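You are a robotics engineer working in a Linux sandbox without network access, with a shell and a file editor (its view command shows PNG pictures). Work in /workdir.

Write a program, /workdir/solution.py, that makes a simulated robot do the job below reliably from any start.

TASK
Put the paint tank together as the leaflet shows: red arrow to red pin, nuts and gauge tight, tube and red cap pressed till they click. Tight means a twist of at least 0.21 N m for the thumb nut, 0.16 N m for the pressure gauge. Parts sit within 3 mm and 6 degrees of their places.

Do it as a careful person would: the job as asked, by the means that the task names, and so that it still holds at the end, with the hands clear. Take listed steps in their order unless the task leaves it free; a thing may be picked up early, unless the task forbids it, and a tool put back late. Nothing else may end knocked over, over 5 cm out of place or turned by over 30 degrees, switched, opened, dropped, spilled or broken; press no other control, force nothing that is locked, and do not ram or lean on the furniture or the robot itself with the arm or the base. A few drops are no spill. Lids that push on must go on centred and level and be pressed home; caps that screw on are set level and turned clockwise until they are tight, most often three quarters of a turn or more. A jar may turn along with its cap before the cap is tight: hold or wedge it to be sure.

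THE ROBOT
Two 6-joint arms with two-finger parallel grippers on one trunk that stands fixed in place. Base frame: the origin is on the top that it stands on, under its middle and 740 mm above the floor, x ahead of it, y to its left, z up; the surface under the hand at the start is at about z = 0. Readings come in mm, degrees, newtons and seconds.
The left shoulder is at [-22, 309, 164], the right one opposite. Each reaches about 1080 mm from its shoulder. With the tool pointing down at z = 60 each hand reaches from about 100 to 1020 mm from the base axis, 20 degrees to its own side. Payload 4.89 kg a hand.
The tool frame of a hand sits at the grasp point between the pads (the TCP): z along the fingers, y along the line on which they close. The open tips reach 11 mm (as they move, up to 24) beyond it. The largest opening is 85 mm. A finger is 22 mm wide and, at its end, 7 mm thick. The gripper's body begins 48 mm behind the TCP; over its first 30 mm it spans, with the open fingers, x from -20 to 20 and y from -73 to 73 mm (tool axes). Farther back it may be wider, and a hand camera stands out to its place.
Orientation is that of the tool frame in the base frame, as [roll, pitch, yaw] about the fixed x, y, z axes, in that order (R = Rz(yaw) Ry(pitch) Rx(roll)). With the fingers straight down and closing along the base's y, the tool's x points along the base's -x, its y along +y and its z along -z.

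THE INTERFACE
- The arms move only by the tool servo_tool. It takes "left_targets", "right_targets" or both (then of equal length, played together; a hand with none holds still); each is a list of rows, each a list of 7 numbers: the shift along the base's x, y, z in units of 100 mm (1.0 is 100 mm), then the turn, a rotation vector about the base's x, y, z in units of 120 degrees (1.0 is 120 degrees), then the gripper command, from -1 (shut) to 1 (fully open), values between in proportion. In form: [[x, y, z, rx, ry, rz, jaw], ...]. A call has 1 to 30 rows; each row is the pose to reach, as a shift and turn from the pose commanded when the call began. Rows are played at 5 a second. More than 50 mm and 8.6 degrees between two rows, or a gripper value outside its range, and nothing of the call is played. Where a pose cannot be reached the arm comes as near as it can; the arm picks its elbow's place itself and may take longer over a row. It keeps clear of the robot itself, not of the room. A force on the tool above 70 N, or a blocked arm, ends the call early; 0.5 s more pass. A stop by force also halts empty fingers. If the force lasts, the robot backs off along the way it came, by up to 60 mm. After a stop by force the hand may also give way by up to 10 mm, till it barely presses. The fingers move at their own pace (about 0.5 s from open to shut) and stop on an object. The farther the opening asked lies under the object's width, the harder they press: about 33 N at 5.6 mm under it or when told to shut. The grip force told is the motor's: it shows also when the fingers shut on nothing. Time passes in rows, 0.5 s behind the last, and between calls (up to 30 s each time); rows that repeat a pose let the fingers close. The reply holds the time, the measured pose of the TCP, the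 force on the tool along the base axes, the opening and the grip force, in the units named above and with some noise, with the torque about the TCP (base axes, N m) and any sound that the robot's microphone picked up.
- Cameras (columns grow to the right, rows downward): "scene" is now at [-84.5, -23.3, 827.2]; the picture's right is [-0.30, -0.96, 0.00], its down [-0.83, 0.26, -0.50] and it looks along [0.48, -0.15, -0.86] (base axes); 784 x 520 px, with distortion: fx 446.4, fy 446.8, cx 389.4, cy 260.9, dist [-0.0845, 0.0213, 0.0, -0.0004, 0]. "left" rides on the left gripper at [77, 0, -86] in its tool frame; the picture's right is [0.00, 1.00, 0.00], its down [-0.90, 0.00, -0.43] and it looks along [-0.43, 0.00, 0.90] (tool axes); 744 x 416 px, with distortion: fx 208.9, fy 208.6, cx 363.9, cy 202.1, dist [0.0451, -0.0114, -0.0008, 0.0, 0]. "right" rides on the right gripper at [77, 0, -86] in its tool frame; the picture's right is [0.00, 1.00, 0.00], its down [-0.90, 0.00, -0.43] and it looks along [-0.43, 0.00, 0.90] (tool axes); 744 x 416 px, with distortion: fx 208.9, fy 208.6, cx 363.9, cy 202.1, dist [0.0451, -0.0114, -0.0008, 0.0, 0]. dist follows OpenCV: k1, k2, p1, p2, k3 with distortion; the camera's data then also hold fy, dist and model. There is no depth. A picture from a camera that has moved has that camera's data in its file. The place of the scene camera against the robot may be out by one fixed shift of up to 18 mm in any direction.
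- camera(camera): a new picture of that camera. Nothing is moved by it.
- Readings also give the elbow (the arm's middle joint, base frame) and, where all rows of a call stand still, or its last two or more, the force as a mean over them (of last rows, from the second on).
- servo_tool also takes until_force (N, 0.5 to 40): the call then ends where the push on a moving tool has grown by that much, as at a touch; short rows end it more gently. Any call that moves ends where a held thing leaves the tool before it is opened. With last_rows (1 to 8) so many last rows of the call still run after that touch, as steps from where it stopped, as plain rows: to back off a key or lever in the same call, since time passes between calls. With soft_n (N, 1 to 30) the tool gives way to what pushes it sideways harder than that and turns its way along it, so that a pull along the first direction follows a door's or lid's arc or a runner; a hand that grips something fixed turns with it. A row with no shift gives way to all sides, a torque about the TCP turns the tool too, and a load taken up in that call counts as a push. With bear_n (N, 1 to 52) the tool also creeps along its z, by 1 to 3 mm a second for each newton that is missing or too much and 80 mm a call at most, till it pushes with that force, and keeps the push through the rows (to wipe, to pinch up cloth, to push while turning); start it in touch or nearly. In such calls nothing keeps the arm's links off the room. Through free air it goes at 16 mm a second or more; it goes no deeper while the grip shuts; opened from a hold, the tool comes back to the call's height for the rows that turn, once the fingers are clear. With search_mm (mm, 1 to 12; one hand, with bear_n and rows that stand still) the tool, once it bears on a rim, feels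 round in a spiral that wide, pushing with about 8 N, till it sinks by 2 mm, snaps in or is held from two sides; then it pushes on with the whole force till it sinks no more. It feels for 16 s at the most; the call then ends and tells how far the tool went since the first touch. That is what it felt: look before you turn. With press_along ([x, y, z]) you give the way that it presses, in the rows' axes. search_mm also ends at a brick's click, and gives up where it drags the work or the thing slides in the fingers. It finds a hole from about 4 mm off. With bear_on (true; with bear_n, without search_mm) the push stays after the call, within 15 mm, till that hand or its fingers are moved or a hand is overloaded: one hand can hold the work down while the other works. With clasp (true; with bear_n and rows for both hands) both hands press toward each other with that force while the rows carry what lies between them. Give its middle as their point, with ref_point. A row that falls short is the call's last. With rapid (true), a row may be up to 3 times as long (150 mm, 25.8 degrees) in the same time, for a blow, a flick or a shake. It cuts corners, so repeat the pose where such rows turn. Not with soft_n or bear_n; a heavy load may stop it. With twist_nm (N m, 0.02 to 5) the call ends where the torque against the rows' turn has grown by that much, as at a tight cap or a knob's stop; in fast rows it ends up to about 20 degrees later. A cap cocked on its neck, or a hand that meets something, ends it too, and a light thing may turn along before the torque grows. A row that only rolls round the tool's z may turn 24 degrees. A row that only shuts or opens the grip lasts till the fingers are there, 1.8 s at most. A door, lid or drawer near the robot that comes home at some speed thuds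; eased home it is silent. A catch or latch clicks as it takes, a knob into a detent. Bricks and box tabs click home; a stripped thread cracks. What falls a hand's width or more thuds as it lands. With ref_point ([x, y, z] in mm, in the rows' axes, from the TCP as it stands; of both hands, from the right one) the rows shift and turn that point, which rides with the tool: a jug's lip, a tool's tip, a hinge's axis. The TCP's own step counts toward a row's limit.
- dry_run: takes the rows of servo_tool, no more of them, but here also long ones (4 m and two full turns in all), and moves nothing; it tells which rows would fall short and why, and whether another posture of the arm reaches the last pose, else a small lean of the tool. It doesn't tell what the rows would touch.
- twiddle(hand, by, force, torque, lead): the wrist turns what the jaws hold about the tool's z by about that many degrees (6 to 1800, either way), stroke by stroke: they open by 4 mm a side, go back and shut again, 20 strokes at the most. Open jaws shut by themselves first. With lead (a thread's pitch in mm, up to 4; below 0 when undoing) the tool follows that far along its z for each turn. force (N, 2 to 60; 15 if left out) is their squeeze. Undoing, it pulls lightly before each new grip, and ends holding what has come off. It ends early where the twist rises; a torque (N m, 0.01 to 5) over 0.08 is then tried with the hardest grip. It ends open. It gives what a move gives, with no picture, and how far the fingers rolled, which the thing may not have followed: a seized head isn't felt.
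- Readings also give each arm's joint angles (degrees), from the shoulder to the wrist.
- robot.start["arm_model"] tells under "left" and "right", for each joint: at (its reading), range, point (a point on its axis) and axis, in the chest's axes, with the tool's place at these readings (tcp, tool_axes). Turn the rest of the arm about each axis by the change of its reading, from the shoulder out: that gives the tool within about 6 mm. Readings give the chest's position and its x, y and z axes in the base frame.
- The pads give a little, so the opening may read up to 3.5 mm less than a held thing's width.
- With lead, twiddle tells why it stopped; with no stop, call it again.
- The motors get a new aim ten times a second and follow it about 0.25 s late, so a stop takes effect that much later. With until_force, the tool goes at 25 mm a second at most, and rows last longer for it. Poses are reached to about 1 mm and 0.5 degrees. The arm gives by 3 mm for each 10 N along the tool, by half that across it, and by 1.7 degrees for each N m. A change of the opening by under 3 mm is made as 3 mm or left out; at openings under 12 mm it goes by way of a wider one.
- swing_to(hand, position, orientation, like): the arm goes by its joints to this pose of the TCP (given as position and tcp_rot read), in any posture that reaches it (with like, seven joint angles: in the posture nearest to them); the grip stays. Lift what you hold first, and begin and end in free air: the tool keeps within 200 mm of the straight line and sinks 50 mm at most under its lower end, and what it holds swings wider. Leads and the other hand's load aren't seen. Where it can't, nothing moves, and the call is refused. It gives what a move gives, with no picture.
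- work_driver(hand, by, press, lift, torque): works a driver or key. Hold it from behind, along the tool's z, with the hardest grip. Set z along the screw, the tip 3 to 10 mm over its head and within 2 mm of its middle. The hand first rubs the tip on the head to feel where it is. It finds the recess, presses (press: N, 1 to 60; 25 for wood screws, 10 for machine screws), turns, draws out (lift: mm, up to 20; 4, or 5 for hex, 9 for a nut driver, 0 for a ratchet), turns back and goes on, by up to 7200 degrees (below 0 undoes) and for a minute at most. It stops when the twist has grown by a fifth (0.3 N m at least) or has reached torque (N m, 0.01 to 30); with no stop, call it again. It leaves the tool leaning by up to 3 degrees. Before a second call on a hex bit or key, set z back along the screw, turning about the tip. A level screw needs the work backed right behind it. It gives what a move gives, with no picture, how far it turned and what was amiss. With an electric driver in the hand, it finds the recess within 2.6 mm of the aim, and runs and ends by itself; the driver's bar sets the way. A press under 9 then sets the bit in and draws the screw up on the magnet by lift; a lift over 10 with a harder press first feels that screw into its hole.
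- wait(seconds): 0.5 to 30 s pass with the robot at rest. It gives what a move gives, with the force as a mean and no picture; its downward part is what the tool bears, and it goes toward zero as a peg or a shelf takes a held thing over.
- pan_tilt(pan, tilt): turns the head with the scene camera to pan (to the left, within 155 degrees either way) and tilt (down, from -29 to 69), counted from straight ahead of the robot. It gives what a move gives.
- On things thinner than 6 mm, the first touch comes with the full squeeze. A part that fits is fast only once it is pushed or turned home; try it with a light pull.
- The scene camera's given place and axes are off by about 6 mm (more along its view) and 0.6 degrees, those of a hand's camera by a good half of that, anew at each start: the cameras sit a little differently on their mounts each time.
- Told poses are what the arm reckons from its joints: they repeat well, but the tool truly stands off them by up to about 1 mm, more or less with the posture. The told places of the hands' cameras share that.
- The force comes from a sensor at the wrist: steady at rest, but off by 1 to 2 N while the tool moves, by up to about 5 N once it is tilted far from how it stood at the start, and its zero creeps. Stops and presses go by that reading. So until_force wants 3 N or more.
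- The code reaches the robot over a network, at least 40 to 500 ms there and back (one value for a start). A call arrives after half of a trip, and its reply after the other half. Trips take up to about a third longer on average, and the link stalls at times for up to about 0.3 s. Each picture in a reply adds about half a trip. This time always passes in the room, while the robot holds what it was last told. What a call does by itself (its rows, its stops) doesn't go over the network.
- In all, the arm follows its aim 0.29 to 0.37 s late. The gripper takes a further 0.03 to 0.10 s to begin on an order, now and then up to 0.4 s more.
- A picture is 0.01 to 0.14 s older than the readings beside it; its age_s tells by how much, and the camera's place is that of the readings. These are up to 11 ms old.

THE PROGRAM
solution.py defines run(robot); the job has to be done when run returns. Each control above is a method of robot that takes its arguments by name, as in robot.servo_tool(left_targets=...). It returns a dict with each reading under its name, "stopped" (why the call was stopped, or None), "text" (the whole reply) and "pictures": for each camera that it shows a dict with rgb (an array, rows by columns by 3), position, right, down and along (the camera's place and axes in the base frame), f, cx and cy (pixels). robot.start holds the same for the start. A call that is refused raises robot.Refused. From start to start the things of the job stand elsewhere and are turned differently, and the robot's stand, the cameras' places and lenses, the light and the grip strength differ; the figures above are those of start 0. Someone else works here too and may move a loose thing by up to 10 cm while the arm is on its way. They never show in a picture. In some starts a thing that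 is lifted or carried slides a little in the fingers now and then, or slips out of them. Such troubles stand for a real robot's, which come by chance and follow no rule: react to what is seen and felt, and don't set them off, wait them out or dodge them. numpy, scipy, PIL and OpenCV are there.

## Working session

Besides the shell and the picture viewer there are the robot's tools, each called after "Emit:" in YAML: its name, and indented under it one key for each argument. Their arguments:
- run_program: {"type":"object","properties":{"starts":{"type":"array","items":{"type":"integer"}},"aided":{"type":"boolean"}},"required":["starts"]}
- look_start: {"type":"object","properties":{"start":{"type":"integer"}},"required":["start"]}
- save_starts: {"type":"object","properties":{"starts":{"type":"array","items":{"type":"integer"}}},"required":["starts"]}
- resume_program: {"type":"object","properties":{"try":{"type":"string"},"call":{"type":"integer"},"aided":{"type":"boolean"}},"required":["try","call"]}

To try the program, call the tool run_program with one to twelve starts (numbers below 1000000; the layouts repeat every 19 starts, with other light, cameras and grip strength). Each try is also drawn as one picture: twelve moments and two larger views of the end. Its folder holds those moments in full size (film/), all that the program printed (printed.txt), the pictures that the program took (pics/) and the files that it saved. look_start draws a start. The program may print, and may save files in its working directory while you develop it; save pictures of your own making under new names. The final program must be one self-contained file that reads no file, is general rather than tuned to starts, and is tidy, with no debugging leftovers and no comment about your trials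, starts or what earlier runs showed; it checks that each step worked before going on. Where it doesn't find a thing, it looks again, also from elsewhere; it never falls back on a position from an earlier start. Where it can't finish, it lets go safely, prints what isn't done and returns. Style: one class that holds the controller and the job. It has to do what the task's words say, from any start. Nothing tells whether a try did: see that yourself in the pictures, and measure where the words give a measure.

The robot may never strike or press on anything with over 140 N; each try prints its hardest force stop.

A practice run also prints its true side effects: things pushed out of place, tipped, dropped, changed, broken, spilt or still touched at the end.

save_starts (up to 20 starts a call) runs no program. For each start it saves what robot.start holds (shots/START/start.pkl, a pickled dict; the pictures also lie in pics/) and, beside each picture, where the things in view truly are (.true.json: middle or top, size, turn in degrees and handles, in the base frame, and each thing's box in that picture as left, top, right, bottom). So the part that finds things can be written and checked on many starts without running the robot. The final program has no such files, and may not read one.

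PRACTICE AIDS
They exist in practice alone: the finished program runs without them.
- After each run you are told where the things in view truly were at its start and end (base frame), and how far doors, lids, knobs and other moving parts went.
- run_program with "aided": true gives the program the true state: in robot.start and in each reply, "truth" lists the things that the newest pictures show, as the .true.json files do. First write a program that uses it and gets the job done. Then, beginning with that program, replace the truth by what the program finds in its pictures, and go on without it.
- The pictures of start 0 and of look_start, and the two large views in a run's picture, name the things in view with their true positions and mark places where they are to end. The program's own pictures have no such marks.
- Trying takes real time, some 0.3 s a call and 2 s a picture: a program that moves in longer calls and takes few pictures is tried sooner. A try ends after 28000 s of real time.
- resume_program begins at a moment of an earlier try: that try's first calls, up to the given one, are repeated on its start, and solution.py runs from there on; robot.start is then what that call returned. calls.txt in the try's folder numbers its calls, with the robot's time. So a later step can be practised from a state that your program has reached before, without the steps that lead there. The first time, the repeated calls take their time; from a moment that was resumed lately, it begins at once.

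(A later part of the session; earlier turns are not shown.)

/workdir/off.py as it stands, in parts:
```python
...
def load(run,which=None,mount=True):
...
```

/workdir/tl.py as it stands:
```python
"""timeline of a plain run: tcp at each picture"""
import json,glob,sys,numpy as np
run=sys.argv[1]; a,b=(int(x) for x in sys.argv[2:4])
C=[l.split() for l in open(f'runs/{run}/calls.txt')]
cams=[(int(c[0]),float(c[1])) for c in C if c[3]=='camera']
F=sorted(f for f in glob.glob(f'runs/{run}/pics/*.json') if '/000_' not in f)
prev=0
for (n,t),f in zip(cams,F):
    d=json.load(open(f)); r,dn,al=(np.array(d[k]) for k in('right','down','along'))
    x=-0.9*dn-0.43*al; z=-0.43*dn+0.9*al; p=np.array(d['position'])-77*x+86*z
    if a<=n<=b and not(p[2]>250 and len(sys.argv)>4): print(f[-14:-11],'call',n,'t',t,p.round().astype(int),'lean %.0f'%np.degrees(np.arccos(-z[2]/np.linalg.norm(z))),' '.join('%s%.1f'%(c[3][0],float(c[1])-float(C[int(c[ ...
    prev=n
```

Emit:
run_program:
  starts: [127,118,130,129]

```text
start 127: the program ran to its end; ended at 1480 s after 513 calls; force stops 0; side effects: none; picture: runs/051_start127/film.png
truly, at the start (base frame, mm): tank liner middle [447.0, -539.0, 51.0], turned -89.0 degrees; rubber gasket middle [287.0, -530.0, 4.0], turned -95.0 degrees; tank cover middle [425.0, -128.0, 20.0], turned -91.0 degrees; thumb nut middle [201.0, -188.0, 8.0], turned -179.0 degrees; thumb nut middle [77.0, -106.0, 8.0], turned 167.0 degrees; thumb nut middle [192.0, -411.0, 8.0], turned -142.0 degrees; thumb nut middle [257.0, -106.0, 8.0], turned -26.0 degrees; pressure gauge middle [338.0, -686.0, 49.0], turned -71.0 degrees; pickup tube middle [404.0, -664.0, 77.0], turned -71.0 degrees; regulator cap middle [111.0, -614.0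, 10.0], turned -97.0 degrees; paint tank middle [328.0, -345.0, 71.0], turned -90.0 degrees; fitting block middle [371.0, -675.0, 20.0], turned -71.0 degrees; leaflet middle [645.0, -388.0, 133.0], turned -89.0 degrees; red scrap tray middle [378.0, 85.0, 14.0], turned -90.0 degrees; mangled spike middle [438.0, 260.0, 46.0], turned -90.0 degrees; mangled spike middle [258.0, 260.0, 46.0], turned -90.0 degrees
truly, at the end (base frame, mm): tank liner middle [348.0, -318.0, 63.0], turned -55.0 degrees; rubber gasket middle [349.0, -318.0, 116.0], turned 11.0 degrees; tank cover middle [349.0, -317.0, 140.0], turned -96.0 degrees; thumb nut middle [410.0, -267.0, 134.0], turned 132.0 degrees; thumb nut middle [399.0, -378.0, 134.0], turned 62.0 degrees; thumb nut middle [299.0, -256.0, 134.0], turned -164.0 degrees; thumb nut middle [288.0, -368.0, 134.0], turned -105.0 degrees; pressure gauge middle [344.0, -364.0, 157.0], turned 15.0 degrees; pickup tube middle [349.0, -317.0, 97.0], turned 22.0 degrees; regulator cap middle [353.0, -270.0, 158.0], turned -83.0 degrees; short shutter middle [348.0, 400.0, 67.0], turned -90.0 degrees; paint tank middle [349.0, -317.0, 71.0], turned -96.0 degrees; mangled spike middle [438.0, 260.0, 46.0], turned -90.0 degrees; leaflet middle [642.0, 400.0, 133.0], turned -90.0 degrees; mangled spike middle [258.0, 260.0, 46.0], turned -90.0 degrees
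the nut is tight at 0.41 N m
the nut is tight at 0.42 N m
the nut is tight at 0.46 N m
the nut is tight at 0.38 N m
the gauge is tight at 0.29 N m

start 118: the program ran to its end; ended at 1499 s after 516 calls; force stops 0; side effects: none; picture: runs/051_start118/film.png
truly, at the start (base frame, mm): tank liner middle [433.0, -350.0, 51.0], turned -67.0 degrees; rubber gasket middle [233.0, -414.0, 4.0], turned -111.0 degrees; tank cover middle [409.0, 109.0, 20.0], turned -89.0 degrees; thumb nut middle [471.0, -94.0, 8.0], turned 103.0 degrees; thumb nut middle [499.0, -180.0, 8.0], turned -101.0 degrees; thumb nut middle [121.0, -38.0, 8.0], turned 123.0 degrees; thumb nut middle [229.0, 143.0, 8.0], turned -159.0 degrees; pressure gauge middle [396.0, -476.0, 49.0], turned -87.0 degrees; pickup tube middle [466.0, -472.0, 77.0], turned -87.0 degrees; regulator cap middle [428.0, -538.0, 10.0], turned -105.0 degrees; leaflet middle [638.0, -162.0, 133.0], turned -88.0 degrees; paint tank middle [328.0, -145.0, 71.0], turned -90.0 degrees; fitting block middle [431.0, -474.0, 20.0], turned -87.0 degrees; red scrap tray middle [378.0, 285.0, 14.0], turned -90.0 degrees
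truly, at the end (base frame, mm): tank liner middle [328.0, -146.0, 63.0], turned 25.0 degrees; rubber gasket middle [328.0, -145.0, 116.0], turned -49.0 degrees; tank cover middle [327.0, -145.0, 140.0], turned -90.0 degrees; thumb nut middle [272.0, -89.0, 134.0], turned -85.0 degrees; thumb nut middle [383.0, -90.0, 134.0], turned -136.0 degrees; thumb nut middle [383.0, -202.0, 134.0], turned 4.0 degrees; thumb nut middle [271.0, -201.0, 134.0], turned 118.0 degrees; pressure gauge middle [327.0, -192.0, 157.0], turned 147.0 degrees; pickup tube middle [327.0, -145.0, 97.0], turned -72.0 degrees; regulator cap middle [327.0, -98.0, 158.0], turned 45.0 degrees; mangled spike middle [438.0, 460.0, 46.0], turned -90.0 degrees; mangled spike middle [258.0, 460.0, 46.0], turned -90.0 degrees; short shutter middle [348.0, 600.0, 67.0], turned -90.0 degrees; paint tank middle [327.0, -146.0, 71.0], turned -90.0 degrees
the nut is tight at 0.36 N m
the nut is tight at 0.41 N m
the nut is tight at 0.41 N m
the nut is tight at 0.39 N m
the gauge is tight at 0.30 N m
setback: the cap is not where it was

start 130: the program ran to its end; ended at 1447 s after 465 calls; force stops 0; side effects: none; picture: runs/051_start130/film.png
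truly, at the start (base frame, mm): tank liner middle [454.0, -326.0, 51.0], turned -84.0 degrees; rubber gasket middle [213.0, -342.0, 4.0], turned -87.0 degrees; tank cover middle [411.0, 78.0, 20.0], turned -81.0 degrees; thumb nut middle [481.0, -145.0, 8.0], turned -82.0 degrees; thumb nut middle [273.0, 88.0, 8.0], turned -15.0 degrees; thumb nut middle [149.0, 150.0, 8.0], turned 51.0 degrees; thumb nut middle [177.0, -134.0, 8.0], turned 75.0 degrees; pressure gauge middle [406.0, -470.0, 49.0], turned -89.0 degrees; pickup tube middle [476.0, -469.0, 77.0], turned -89.0 degrees; regulator cap middle [632.0, -478.0, 10.0], turned 174.0 degrees; leaflet middle [641.0, -178.0, 133.0], turned -90.0 degrees; fitting block middle [441.0, -470.0, 20.0], turned -89.0 degrees; paint tank middle [328.0, -145.0, 71.0], turned -90.0 degrees; red scrap tray middle [378.0, 285.0, 14.0], turned -90.0 degrees
truly, at the end (base frame, mm): tank liner middle [327.0, -144.0, 63.0], turned -12.0 degrees; tank cover middle [327.0, -144.0, 140.0], turned -90.0 degrees; thumb nut middle [383.0, -89.0, 134.0], turned 133.0 degrees; thumb nut middle [271.0, -201.0, 134.0], turned -84.0 degrees; thumb nut middle [383.0, -201.0, 134.0], turned -40.0 degrees; thumb nut middle [271.0, -89.0, 134.0], turned -63.0 degrees; pressure gauge middle [327.0, -191.0, 157.0], turned -147.0 degrees; pickup tube middle [327.0, -144.0, 97.0], turned -70.0 degrees; regulator cap middle [327.0, -97.0, 158.0], turned 103.0 degrees; mangled spike middle [438.0, 460.0, 46.0], turned -90.0 degrees; mangled spike middle [258.0, 460.0, 46.0], turned -90.0 degrees; short shutter middle [348.0, 600.0, 67.0], turned -90.0 degrees; paint tank middle [327.0, -145.0, 71.0], turned -90.0 degrees
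the nut is tight at 0.40 N m
the nut is tight at 0.39 N m
the nut is tight at 0.53 N m
the nut is tight at 0.50 N m
the gauge is tight at 0.31 N m

start 129: the program ran to its end; ended at 1576 s after 526 calls; force stops 0; side effects: none; picture: runs/051_start129/film.png
truly, at the start (base frame, mm): tank liner middle [466.0, -648.0, 51.0], turned -79.0 degrees; rubber gasket middle [189.0, -640.0, 4.0], turned -104.0 degrees; tank cover middle [379.0, -203.0, 20.0], turned -94.0 degrees; thumb nut middle [454.0, -482.0, 8.0], turned -61.0 degrees; thumb nut middle [132.0, -222.0, 8.0], turned 131.0 degrees; thumb nut middle [202.0, -482.0, 8.0], turned -46.0 degrees; thumb nut middle [176.0, -301.0, 8.0], turned 3.0 degrees; pressure gauge middle [368.0, -776.0, 49.0], turned -106.0 degrees; pickup tube middle [435.0, -795.0, 77.0], turned -106.0 degrees; regulator cap middle [605.0, -786.0, 10.0], turned 155.0 degrees; red scrap tray middle [378.0, -15.0, 14.0], turned -90.0 degrees; mangled spike middle [438.0, 160.0, 46.0], turned -90.0 degrees; mangled spike middle [258.0, 160.0, 46.0], turned -90.0 degrees; paint tank middle [328.0, -445.0, 71.0], turned -90.0 degrees; short shutter middle [348.0, 300.0, 67.0], turned -90.0 degrees; fitting block middle [402.0, -785.0, 20.0], turned -106.0 degrees
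truly, at the end (base frame, mm): tank liner middle [330.0, -445.0, 63.0], turned -67.0 degrees; rubber gasket middle [327.0, -444.0, 116.0], turned -121.0 degrees; tank cover middle [328.0, -444.0, 140.0], turned -90.0 degrees; thumb nut middle [383.0, -501.0, 134.0], turned 11.0 degrees; thumb nut middle [271.0, -500.0, 134.0], turned 30.0 degrees; thumb nut middle [272.0, -388.0, 134.0], turned 36.0 degrees; thumb nut middle [384.0, -389.0, 134.0], turned -78.0 degrees; pressure gauge middle [328.0, -491.0, 157.0], turned 131.0 degrees; pickup tube middle [328.0, -444.0, 97.0], turned -78.0 degrees; regulator cap middle [328.0, -397.0, 158.0], turned 171.0 degrees; short shutter middle [348.0, 300.0, 67.0], turned -90.0 degrees; paint tank middle [327.0, -445.0, 71.0], turned -90.0 degrees
a view is left out: no clear path for the arm
the nut is tight at 0.31 N m
the nut is tight at 0.38 N m
the nut is tight at 0.40 N m
the nut is tight at 0.39 N m
the gauge is tight at 0.29 N m
```

```bash
cd /workdir; cmp solution.py final_050.py && echo same; for d in runs/051_*; do echo == $d; cat $d/printed.txt; done
```

```text
same
== runs/051_start118
the nut is tight at 0.36 N m
the nut is tight at 0.41 N m
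the nut is tight at 0.41 N m
the nut is tight at 0.39 N m
the gauge is tight at 0.30 N m
setback: the cap is not where it was
== runs/051_start127
the nut is tight at 0.41 N m
the nut is tight at 0.42 N m
the nut is tight at 0.46 N m
the nut is tight at 0.38 N m
the gauge is tight at 0.29 N m
== runs/051_start129
a view is left out: no clear path for the arm
the nut is tight at 0.31 N m
the nut is tight at 0.38 N m
the nut is tight at 0.40 N m
the nut is tight at 0.39 N m
the gauge is tight at 0.29 N m
== runs/051_start130
the nut is tight at 0.40 N m
the nut is tight at 0.39 N m
the nut is tight at 0.53 N m
the nut is tight at 0.50 N m
the gauge is tight at 0.31 N m
```

```bash
cd /workdir; cmp solution.py final_050.py && echo same; python - <<'E'
import glob,cv2,numpy as np
ims=[]
for d in sorted(glob.glob('runs/05[01]_start*')):
    im=cv2.imread(d+'/film.png')[600:1000,640:1280]; im=cv2.resize(im,(480,300)); cv2.putText(im,d[5:],(5,290),0,.7,(0,0,255),2); ims.append(im)
ims+= [0*ims[0]]*2
cv2.imwrite('pics/a.png',np.vstack([np.hstack(ims[i:i+3]) for i in range(0,12,3)]))
E
cat off.py; python tl.py 051_start129 0 170; cat tr.py; for r in 037_start72 034_start70 026_start29 026_start31 026_start38; do echo == $r; python - $r <<'E'
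import pickle,glob,sys
last=None;out=[]
for f in sorted(glob.glob(f'runs/{sys.argv[1]}/views/[0-9]*.pkl')):
    d=pickle.load(open(f,'rb')); t=d['truth']; t=t.get('things',[]) if isinstance(t,dict) else t or []
    L=[a for a in t if 'liner' in a['name']]; T=[a for a in t if 'paint tank' in a['name']]
    if L and T and 60<L[0]['centre'][2]<66:
        o=(L[0]['centre'][0]-T[0]['centre'][0],L[0]['centre'][1]-T[0]['centre'][1],L[0]['tilt'])
        if o!=last: out.append((int(d['reply']['time_s']),d['state']['steps'][0][0] if d['state']['steps'] else '',o)); last=o
print(out)
E
done
```

```text
same
import pickle, json, numpy as np, cv2
from types import SimpleNamespace as NS
from PIL import Image
import core
from core import *
def job(s):
    d=pickle.load(open(f'shots/{s}/start.pkl','rb')); return PaintTankJob(NS(start=d,Refused=Exception))
def truth(s):
    th={}
    for c in ['scene','left','right']:
        for t in json.load(open(f'shots/{s}/pics/000_{c}.true.json'))['things']: th[(t['name'],tuple(t['centre']))]=t
    return list(th.values())
import glob
def mk(d):
    if d is None: return None
    t=Thing(d['kind'],d['place'],d['yaw']); vars(t).update(d); t.bulk=BULK.get(t.kind,())
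    if t.tipped: t.rings=FALLEN[t.kind].rings
    return t
def restore(J,d):
    J.reply=d['reply']; vars(J).update(copy.deepcopy(d['state'])); J.things=[mk(copy.deepcopy(t)) for t in d['things']]; J.held=mk(copy.deepcopy(d['held'])); J.leaflet=mk(d['leaflet'])
    J.tank=next((t for t in J.things if t.kind=='tank'),None); J.block=next((t for t in J.things if t.kind=='block'),Thing('block',(0,0,0)))
import copy
def load(run,which=None,mount=True):
    J=PaintTankJob(NS(start=pickle.load(open(f'{run}/views/start.pkl','rb')),Refused=Exception)); V=[]
    for i,f in enumerate(sorted(glob.glob(f'{run}/views/[0-9]*.pkl'))):
        if which is not None and i not in which: continue
        d=pickle.load(open(f,'rb')); p=d['picture']; p['rgb']=cv2.imdecode(p['png'],1)
        J.reply=d['reply']
        if mount and 'state' in d: restore(J,d)
        v=J.view(d['camera'],p); v.rgb=p['rgb']; v.d=d; v.n=i; V.append(v)
    return J,V
def raw(run,which,cols=2):
    J,V=load(run,which); sheet([cv2.putText(v.rgb.copy(),str(v.n),(5,20),0,.7,(0,255,0),2) for v in V],cols)
def things(V):
    out={}
    for v in V:
        t=v.d['truth']
        for x in (t.get('things',[]) if isinstance(t,dict) else t or []): out[(x['name'],tuple(x['centre']))]=x
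    return list(out.values())
def draw(J,v,rings,pose,zoom=3,half=None,reach=1.5):
    pose=np.array(pose,float); c=J.project(v,pose[:3]+UP*rings[0].top)
    P=[J.project(v,pose[:3]+J.outline(r,(v.origin-pose[:3])@stance(pose))[0]@stance(pose).T) for r in rings]
    half=half or int(np.abs(np.vstack(P)-c).max()+10); zoom=330/(2*half)
    M=np.array([[zoom,0,165-zoom*c[0]],[0,zoom,165-zoom*c[1]]])
    im=cv2.warpAffine((255*(v.rgb/255.)**.7).astype(np.uint8),M,(330,330),flags=cv2.INTER_CUBIC)
    for u in np.vstack(P):
        cv2.circle(im,tuple(np.round((M@[*u,1])*16).astype(int).tolist()),12,(0,255,0),-1,cv2.LINE_AA,4)
    cv2.putText(im,str(getattr(v,'n','')),(3,14),0,.5,(0,255,255))
    return im
def sheet(ims,cols=6,out='pics/a.png'):
    ims=ims+[ims[0]*0]*(-len(ims)%cols)
    Image.fromarray(np.vstack([np.hstack(ims[i:i+cols]) for i in range(0,len(ims),cols)])).save(out)
def from_pic(J,run,n,width):
    """a view from a run's plain picture; the readings are rebuilt from the camera's place"""
    d=json.load(open(f'runs/{run}/pics/{n:03d}_right.json')); d['rgb']=np.array(Image.open(f'runs/{run}/pics/{n:03d}_right.png').convert('RGB'))
    C=np.array([d['right'],d['down'],d['along']]).T; T=np.array([[0,1,0],[-.9006,0,-.4347],[-.4347,0,.9006]]).T
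    R=Rotation.from_matrix(C@np.linalg.inv(T)).as_matrix(); p=d['position']-R@[77,0,-86]
    J.reply=dict(J.reply); J.reply.update({'right_position':p,'right_tcp_rot':Rotation.from_matrix(R).as_euler('xyz',degrees=True),'right_joint angles':np.insert(J.solve(p[None],R[None])[0],2,0),'right_grip_width':width})
    v=J.view('right',d); v.rgb=d['rgb']; v.n=n; return v
003 call 3 t 3.5 [-60 -70 725] lean 61 p-1573.9
013 call 10 t 37.9 [ 425 -291  339] lean 0 s4.4 s1.0 s21.1 s5.0 s1.6
017 call 13 t 42.5 [ 324 -415  400] lean 0 s3.4
021 call 16 t 47.4 [ 265 -211  340] lean 0 s3.7
028 call 21 t 60.5 [ 280 -401  260] lean 0 s5.3 s5.0 s1.6
031 call 24 t 63.6 [ 325 -527  340] lean 0 s1.8
035 call 27 t 68.3 [ 325 -465  400] lean 1 s3.4
039 call 30 t 73.0 [ 455 -527  340] lean 0 s3.4
044 call 34 t 95.9 [ 499 -604  162] lean 3 s19.6 s2.1
050 call 39 t 102.1 [ 499 -606  113] lean 3 s1.4 s2.4 s1.2
054 call 42 t 105.1 [ 499 -606  161] lean 3 s1.7
057 call 45 t 109.0 [ 306 -627  280] lean 4 s2.7
061 call 48 t 113.0 [ 346 -395  280] lean 3 s2.8
073 call 57 t 136.8 [ 330 -444  248] lean 0 s2.1 s6.8 s6.4 s1.2 s3.2 s1.4 s1.5
085 call 67 t 160.8 [ 331 -445  247] lean 0 s1.8 s4.6 s3.8 s3.0 s1.2 s2.1 s1.6 s4.6
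097 call 77 t 181.0 [ 330 -444  248] lean 0 s1.7 s2.7 s3.8 s3.0 s1.2 s2.2 s1.6 s2.8
109 call 87 t 198.9 [ 330 -444  248] lean 0 s1.8 s1.5 s3.8 s3.0 s1.2 s2.2 s1.6 s1.5
113 call 91 t 207.5 [ 199 -575   77] lean 25 s3.0 s4.3
119 call 96 t 213.7 [ 199 -575   29] lean 25 s1.3 s2.4 s1.2
122 call 99 t 216.7 [ 198 -575   76] lean 25 s1.7
125 call 102 t 220.8 [ 365 -655  242] lean 25 s2.9
129 call 105 t 224.8 [ 355 -384  194] lean 25 s2.7
138 call 113 t 237.7 [ 329 -442  248] lean 0 s2.1 s3.6 s1.2 s1.6 s1.4 s1.7
142 call 117 t 243.8 [ 379 -201   80] lean 0 s2.1 s2.8
148 call 122 t 250.4 [ 379 -203   32] lean 0 s1.6 s2.4 s1.4
151 call 125 t 253.7 [ 379 -203   81] lean 0 s2.1
154 call 128 t 258.9 [ 520 -482  272] lean 0 s4.0
158 call 131 t 263.1 [ 329 -444  198] lean 0 s3.0
166 call 139 t 276.0 [ 330 -445  248] lean 0 s2.8 s3.6 s1.2 s1.6 s1.2 s1.3
171 call 143 t 286.2 [ 136 -219   76] lean 15 s4.2 s4.8
176 call 148 t 293.1 [ 137 -219   29] lean 15 s1.4 s2.4 s1.8
181 call 152 t 299.4 [ 398 -506  285] lean 15 s1.9 s3.2
196 call 166 t 319.2 [ 275 -501  210] lean 0 s2.0 s1.5 s1.7 s3.8 s1.0 s1.0 s1.0 s1.0 s1.7 s1.3 s1.0 s1.6
import sys,pickle,glob
# tr.py run name[,name] from to : truth over time
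run,names=sys.argv[1],sys.argv[2].split(','); a,b=(int(x) for x in (sys.argv[3:5] or (0,999)))
prev=None
for i,f in enumerate(sorted(glob.glob(f'runs/{run}/views/[0-9]*.pkl'))):
    if not a<=i<=b: continue
    d=pickle.load(open(f,'rb')); t=d['truth']; t=t.get('things',[]) if isinstance(t,dict) else t or []
    s=[(x['name'][-6:],x['centre'][:2],x['foot_top_z'],x['yaw'],x['tilt']) for x in t if any(n in x['name'] for n in names) and (x['foot_top_z'][1]>100 or 'nut' not in x['name'])]
    if s and s!=prev: print(i,'c%d'%d['call'],d['who'][-2],str(s).replace('.0','').replace("'",''))
    prev=s or prev
== 037_start72
[(190, 'liner', (0.0, 2.0, 0)), (213, 'liner', (1.0, 0.0, 0))]
== 034_start70
[(105, 'liner', (0.0, 0.0, 0)), (971, 'nut', (-1.0, 0.0, 0)), (1169, 'nut', (0.0, 0.0, 0)), (1285, 'gauge', (-1.0, 0.0, 0))]
== 026_start29
[(117, 'liner', (0.0, -1.0, 0)), (1236, 'gauge', (1.0, -1.0, 0))]
== 026_start31
[(103, 'liner', (0.0, 0.0, 0)), (351, 'nut', (0.0, -1.0, 0)), (510, 'nut', (0.0, 0.0, 0)), (673, 'nut', (0.0, -1.0, 0)), (698, 'nut', (0.0, 0.0, 0)), (833, 'nut', (0.0, -1.0, 0)), (1057, 'gauge', (0.0, 0.0, 0)), (1068, 'gauge', (1.0, 0.0, 0)), (1181, 'gauge', (0.0, -1.0, 0))]
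== 026_start38
[(111, 'liner', (0.0, 0.0, 0)), (747, 'nut', (0.0, -1.0, 0))]
```

View /workdir/pics/a.png

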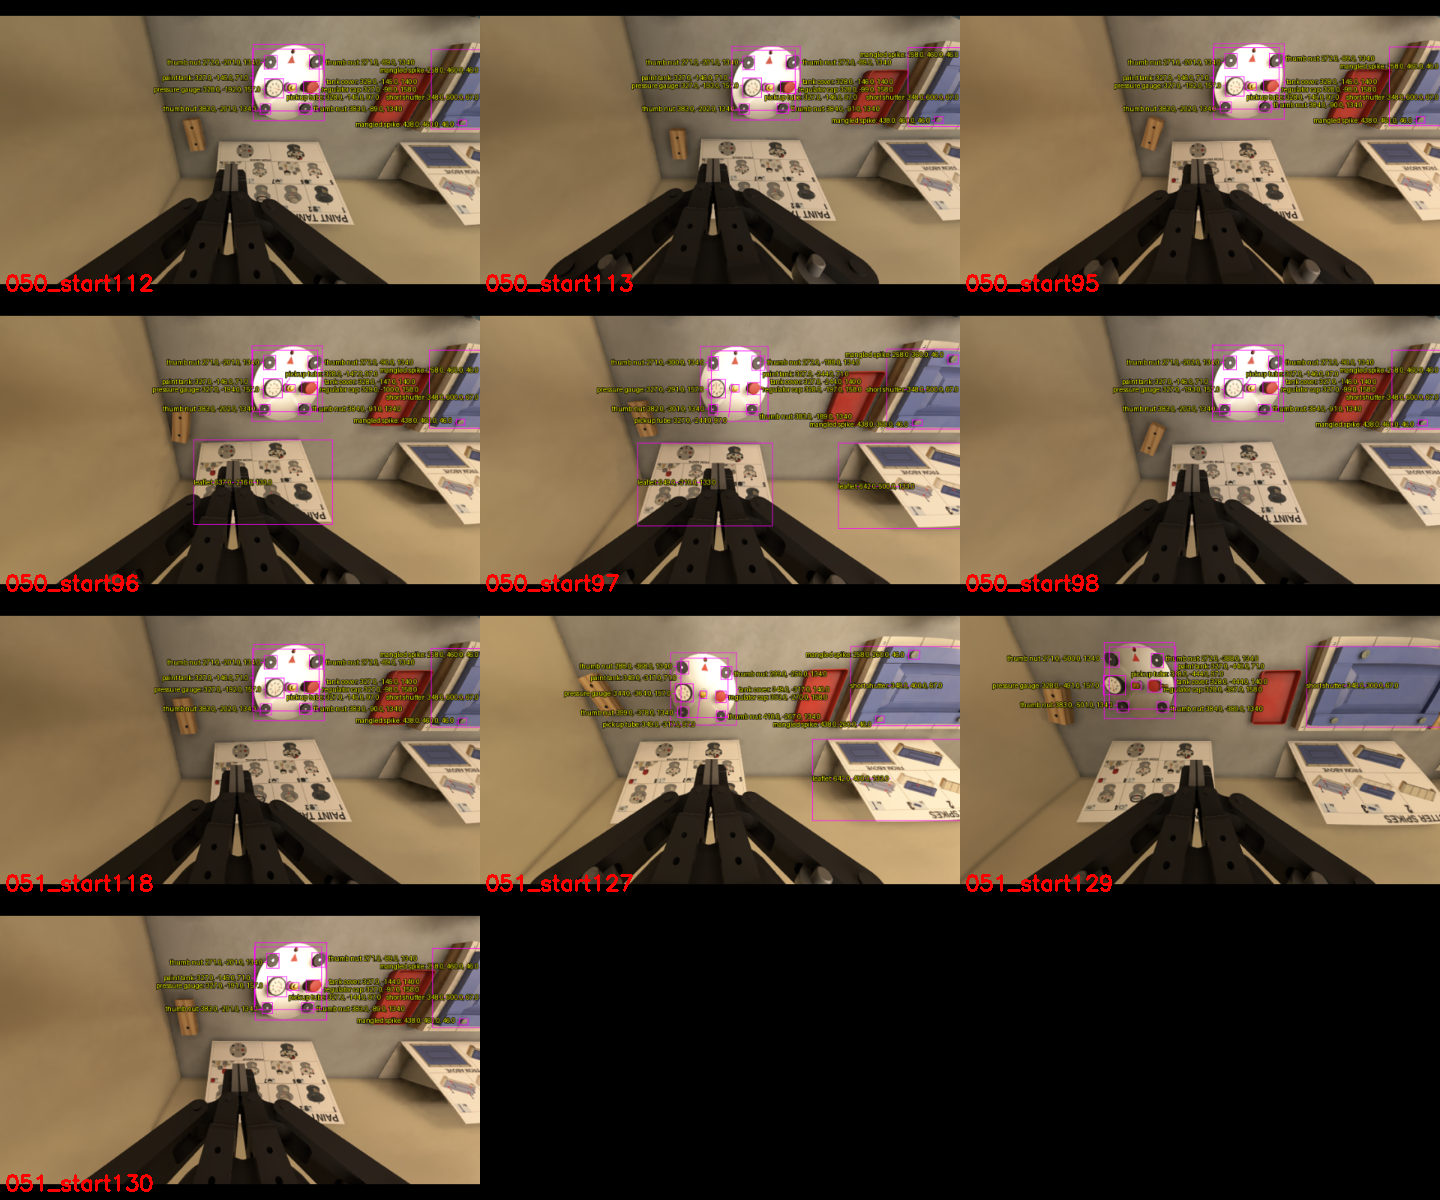

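```bash
cd /workdir && cmp solution.py final_050.py && echo identical && python3 -m py_compile solution.py && echo compiles && wc -l solution.py && grep -nE "^class |^def |open\(|truth|imwrite|pickle|\.save\(" solution.py; grep -nE "#" solution.py | head -60; ls
```

```text
identical
compiles
1668 solution.py
157:def spin(axis, degrees):
162:def tool_axes(yaw, lean=0.0):
167:def turn_between(first, second):
172:def polar(radius, degrees, z=0.0):
178:def bearing(vector):
183:def apart(a, b):
188:def wrap(degrees):
193:def tip_reach(opening):
198:def stance(pose):
203:def tilt_of(axis):
208:def on_side(kind, pose):
213:def tool_pose(hold, place, yaw, tilt=LEVEL):
219:class Thing:
266:def lying(kind, ground, tilt, yaw=0.0):
271:class Setback(Exception):
275:class PaintTankJob:
1667:def run(robot):
22:# The arm: link lengths, sideways offsets, and the joint ranges less a reserve.
27:# How far the robot itself keeps the hand from each of the arm's first links.
31:# The further room that a path leaves round things; where there is less, the arm goes slowly.
34:# The tank and its cover. Heights are those of the assembled tank.
45:# What shows of a thing: circles and, where a foot is given, outlines of upright cylinders.
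46:# The sign is 1 where the channel is higher outside, -1 where inside, 0 where it may be either.
59:# The same in more detail, for measuring. Angles count from the pin or the arrow.
70:# The radii and heights at which the red pin and the red arrow show.
73:# For a part that has fallen: what shows of it from any side, the blob that it makes from afar,
74:# the score that this needs, and the tilts at which the part may come to rest.
88:# The score that a sighting needs, and the height at which a thing's foot waits.
92:# The room that things take, as upright cylinders: way out, angle, radius, foot, top.
109:# Where the pads hold a part (above its foot, out from its axis, beyond the TCP), the opening
110:# on the way to it, the width that the fingers then read, and how far the tool may lean.
121:# Heights of a part's foot on the tank: where it would meet a rim if it missed, under which it is
122:# surely in, how far it is lowered, where it then rests, and where it is once it is home.
134:# How far each value of a part's pose may be off what is expected, in the fingers or in its seat.
136:# How far the liner swings toward the fingers as they open.
138:# How far from the tank's axis a push from inside begins, and where it meets the centred liner.
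140:# The leaflet's steps: a part, the radius and angle of its spot on the tank, and what is done to
141:# it there. One tight nut alone would lever the cover up, so all four are run down first.
148:# The pitch of a part's thread, and the twist in N m from which it counts as tight.
150:# How far the tank may be towed to make room for the arm, and how far the hand gives meanwhile.
152:# The merit under which a hold would take the robot into something.
296:    # ------------------------------------------------------------------ readings and moves
379:    # ------------------------------------------------------------------ the arm's geometry
479:            # The shoulder stands out sideways, and on its way it may have had to pass the tank.
550:            # Near its ends a path may be as tight as they are.
595:    # ------------------------------------------------------------------ pictures
673:    # ------------------------------------------------------------------ finding shapes
830:    # ------------------------------------------------------------------ finding the things
1156:    # ------------------------------------------------------------------ handling a part
1224:                # A part that has tipped over may as well be set down and taken anew.
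1438:    # ------------------------------------------------------------------ the steps
__pycache__
all.txt
brief.py
core.py
dev.py
devlog.py
ed.py
fake.py
final_033.py
final_044.py
final_050.py
fit0.py
lg.sh
lib.py
mk.sh
mont.py
off.py
pics
pp.py
probe_048.py
probe_base.py
probe_curve.py
probe_tight.py
runs
shots
smoke.py
solution.py
src
src_033
src_044
src_ctx10
src_ctx4
src_ctx6
src_ctx7
src_ctx8
src_ctx9
src_old
start0
t_aloft.py
t_arm.py
t_bias.py
t_bind.py
t_bundle.py
t_c10.py
t_c8.py
t_c9.py
t_cal.py
t_dims.py
t_dims2.py
t_fall.py
t_gas.py
t_grasp.py
t_hang.py
t_hard.py
t_holds.py
t_leaf.py
t_left.py
t_liner.py
t_prof.py
t_room.py
t_scan.py
t_search.py
t_seek.py
t_self.py
t_self2.py
t_self3.py
t_slide.py
t_tip.py
t_tipped.py
t_tube.py
tail_aloft.py
tail_dev.py
tail_drop.py
tail_fall.py
tail_probe.py
tail_push.py
tail_quick.py
tail_slide.py
tail_survey.py
tail_x.py
tankmoves.py
tl.py
tr.py
```

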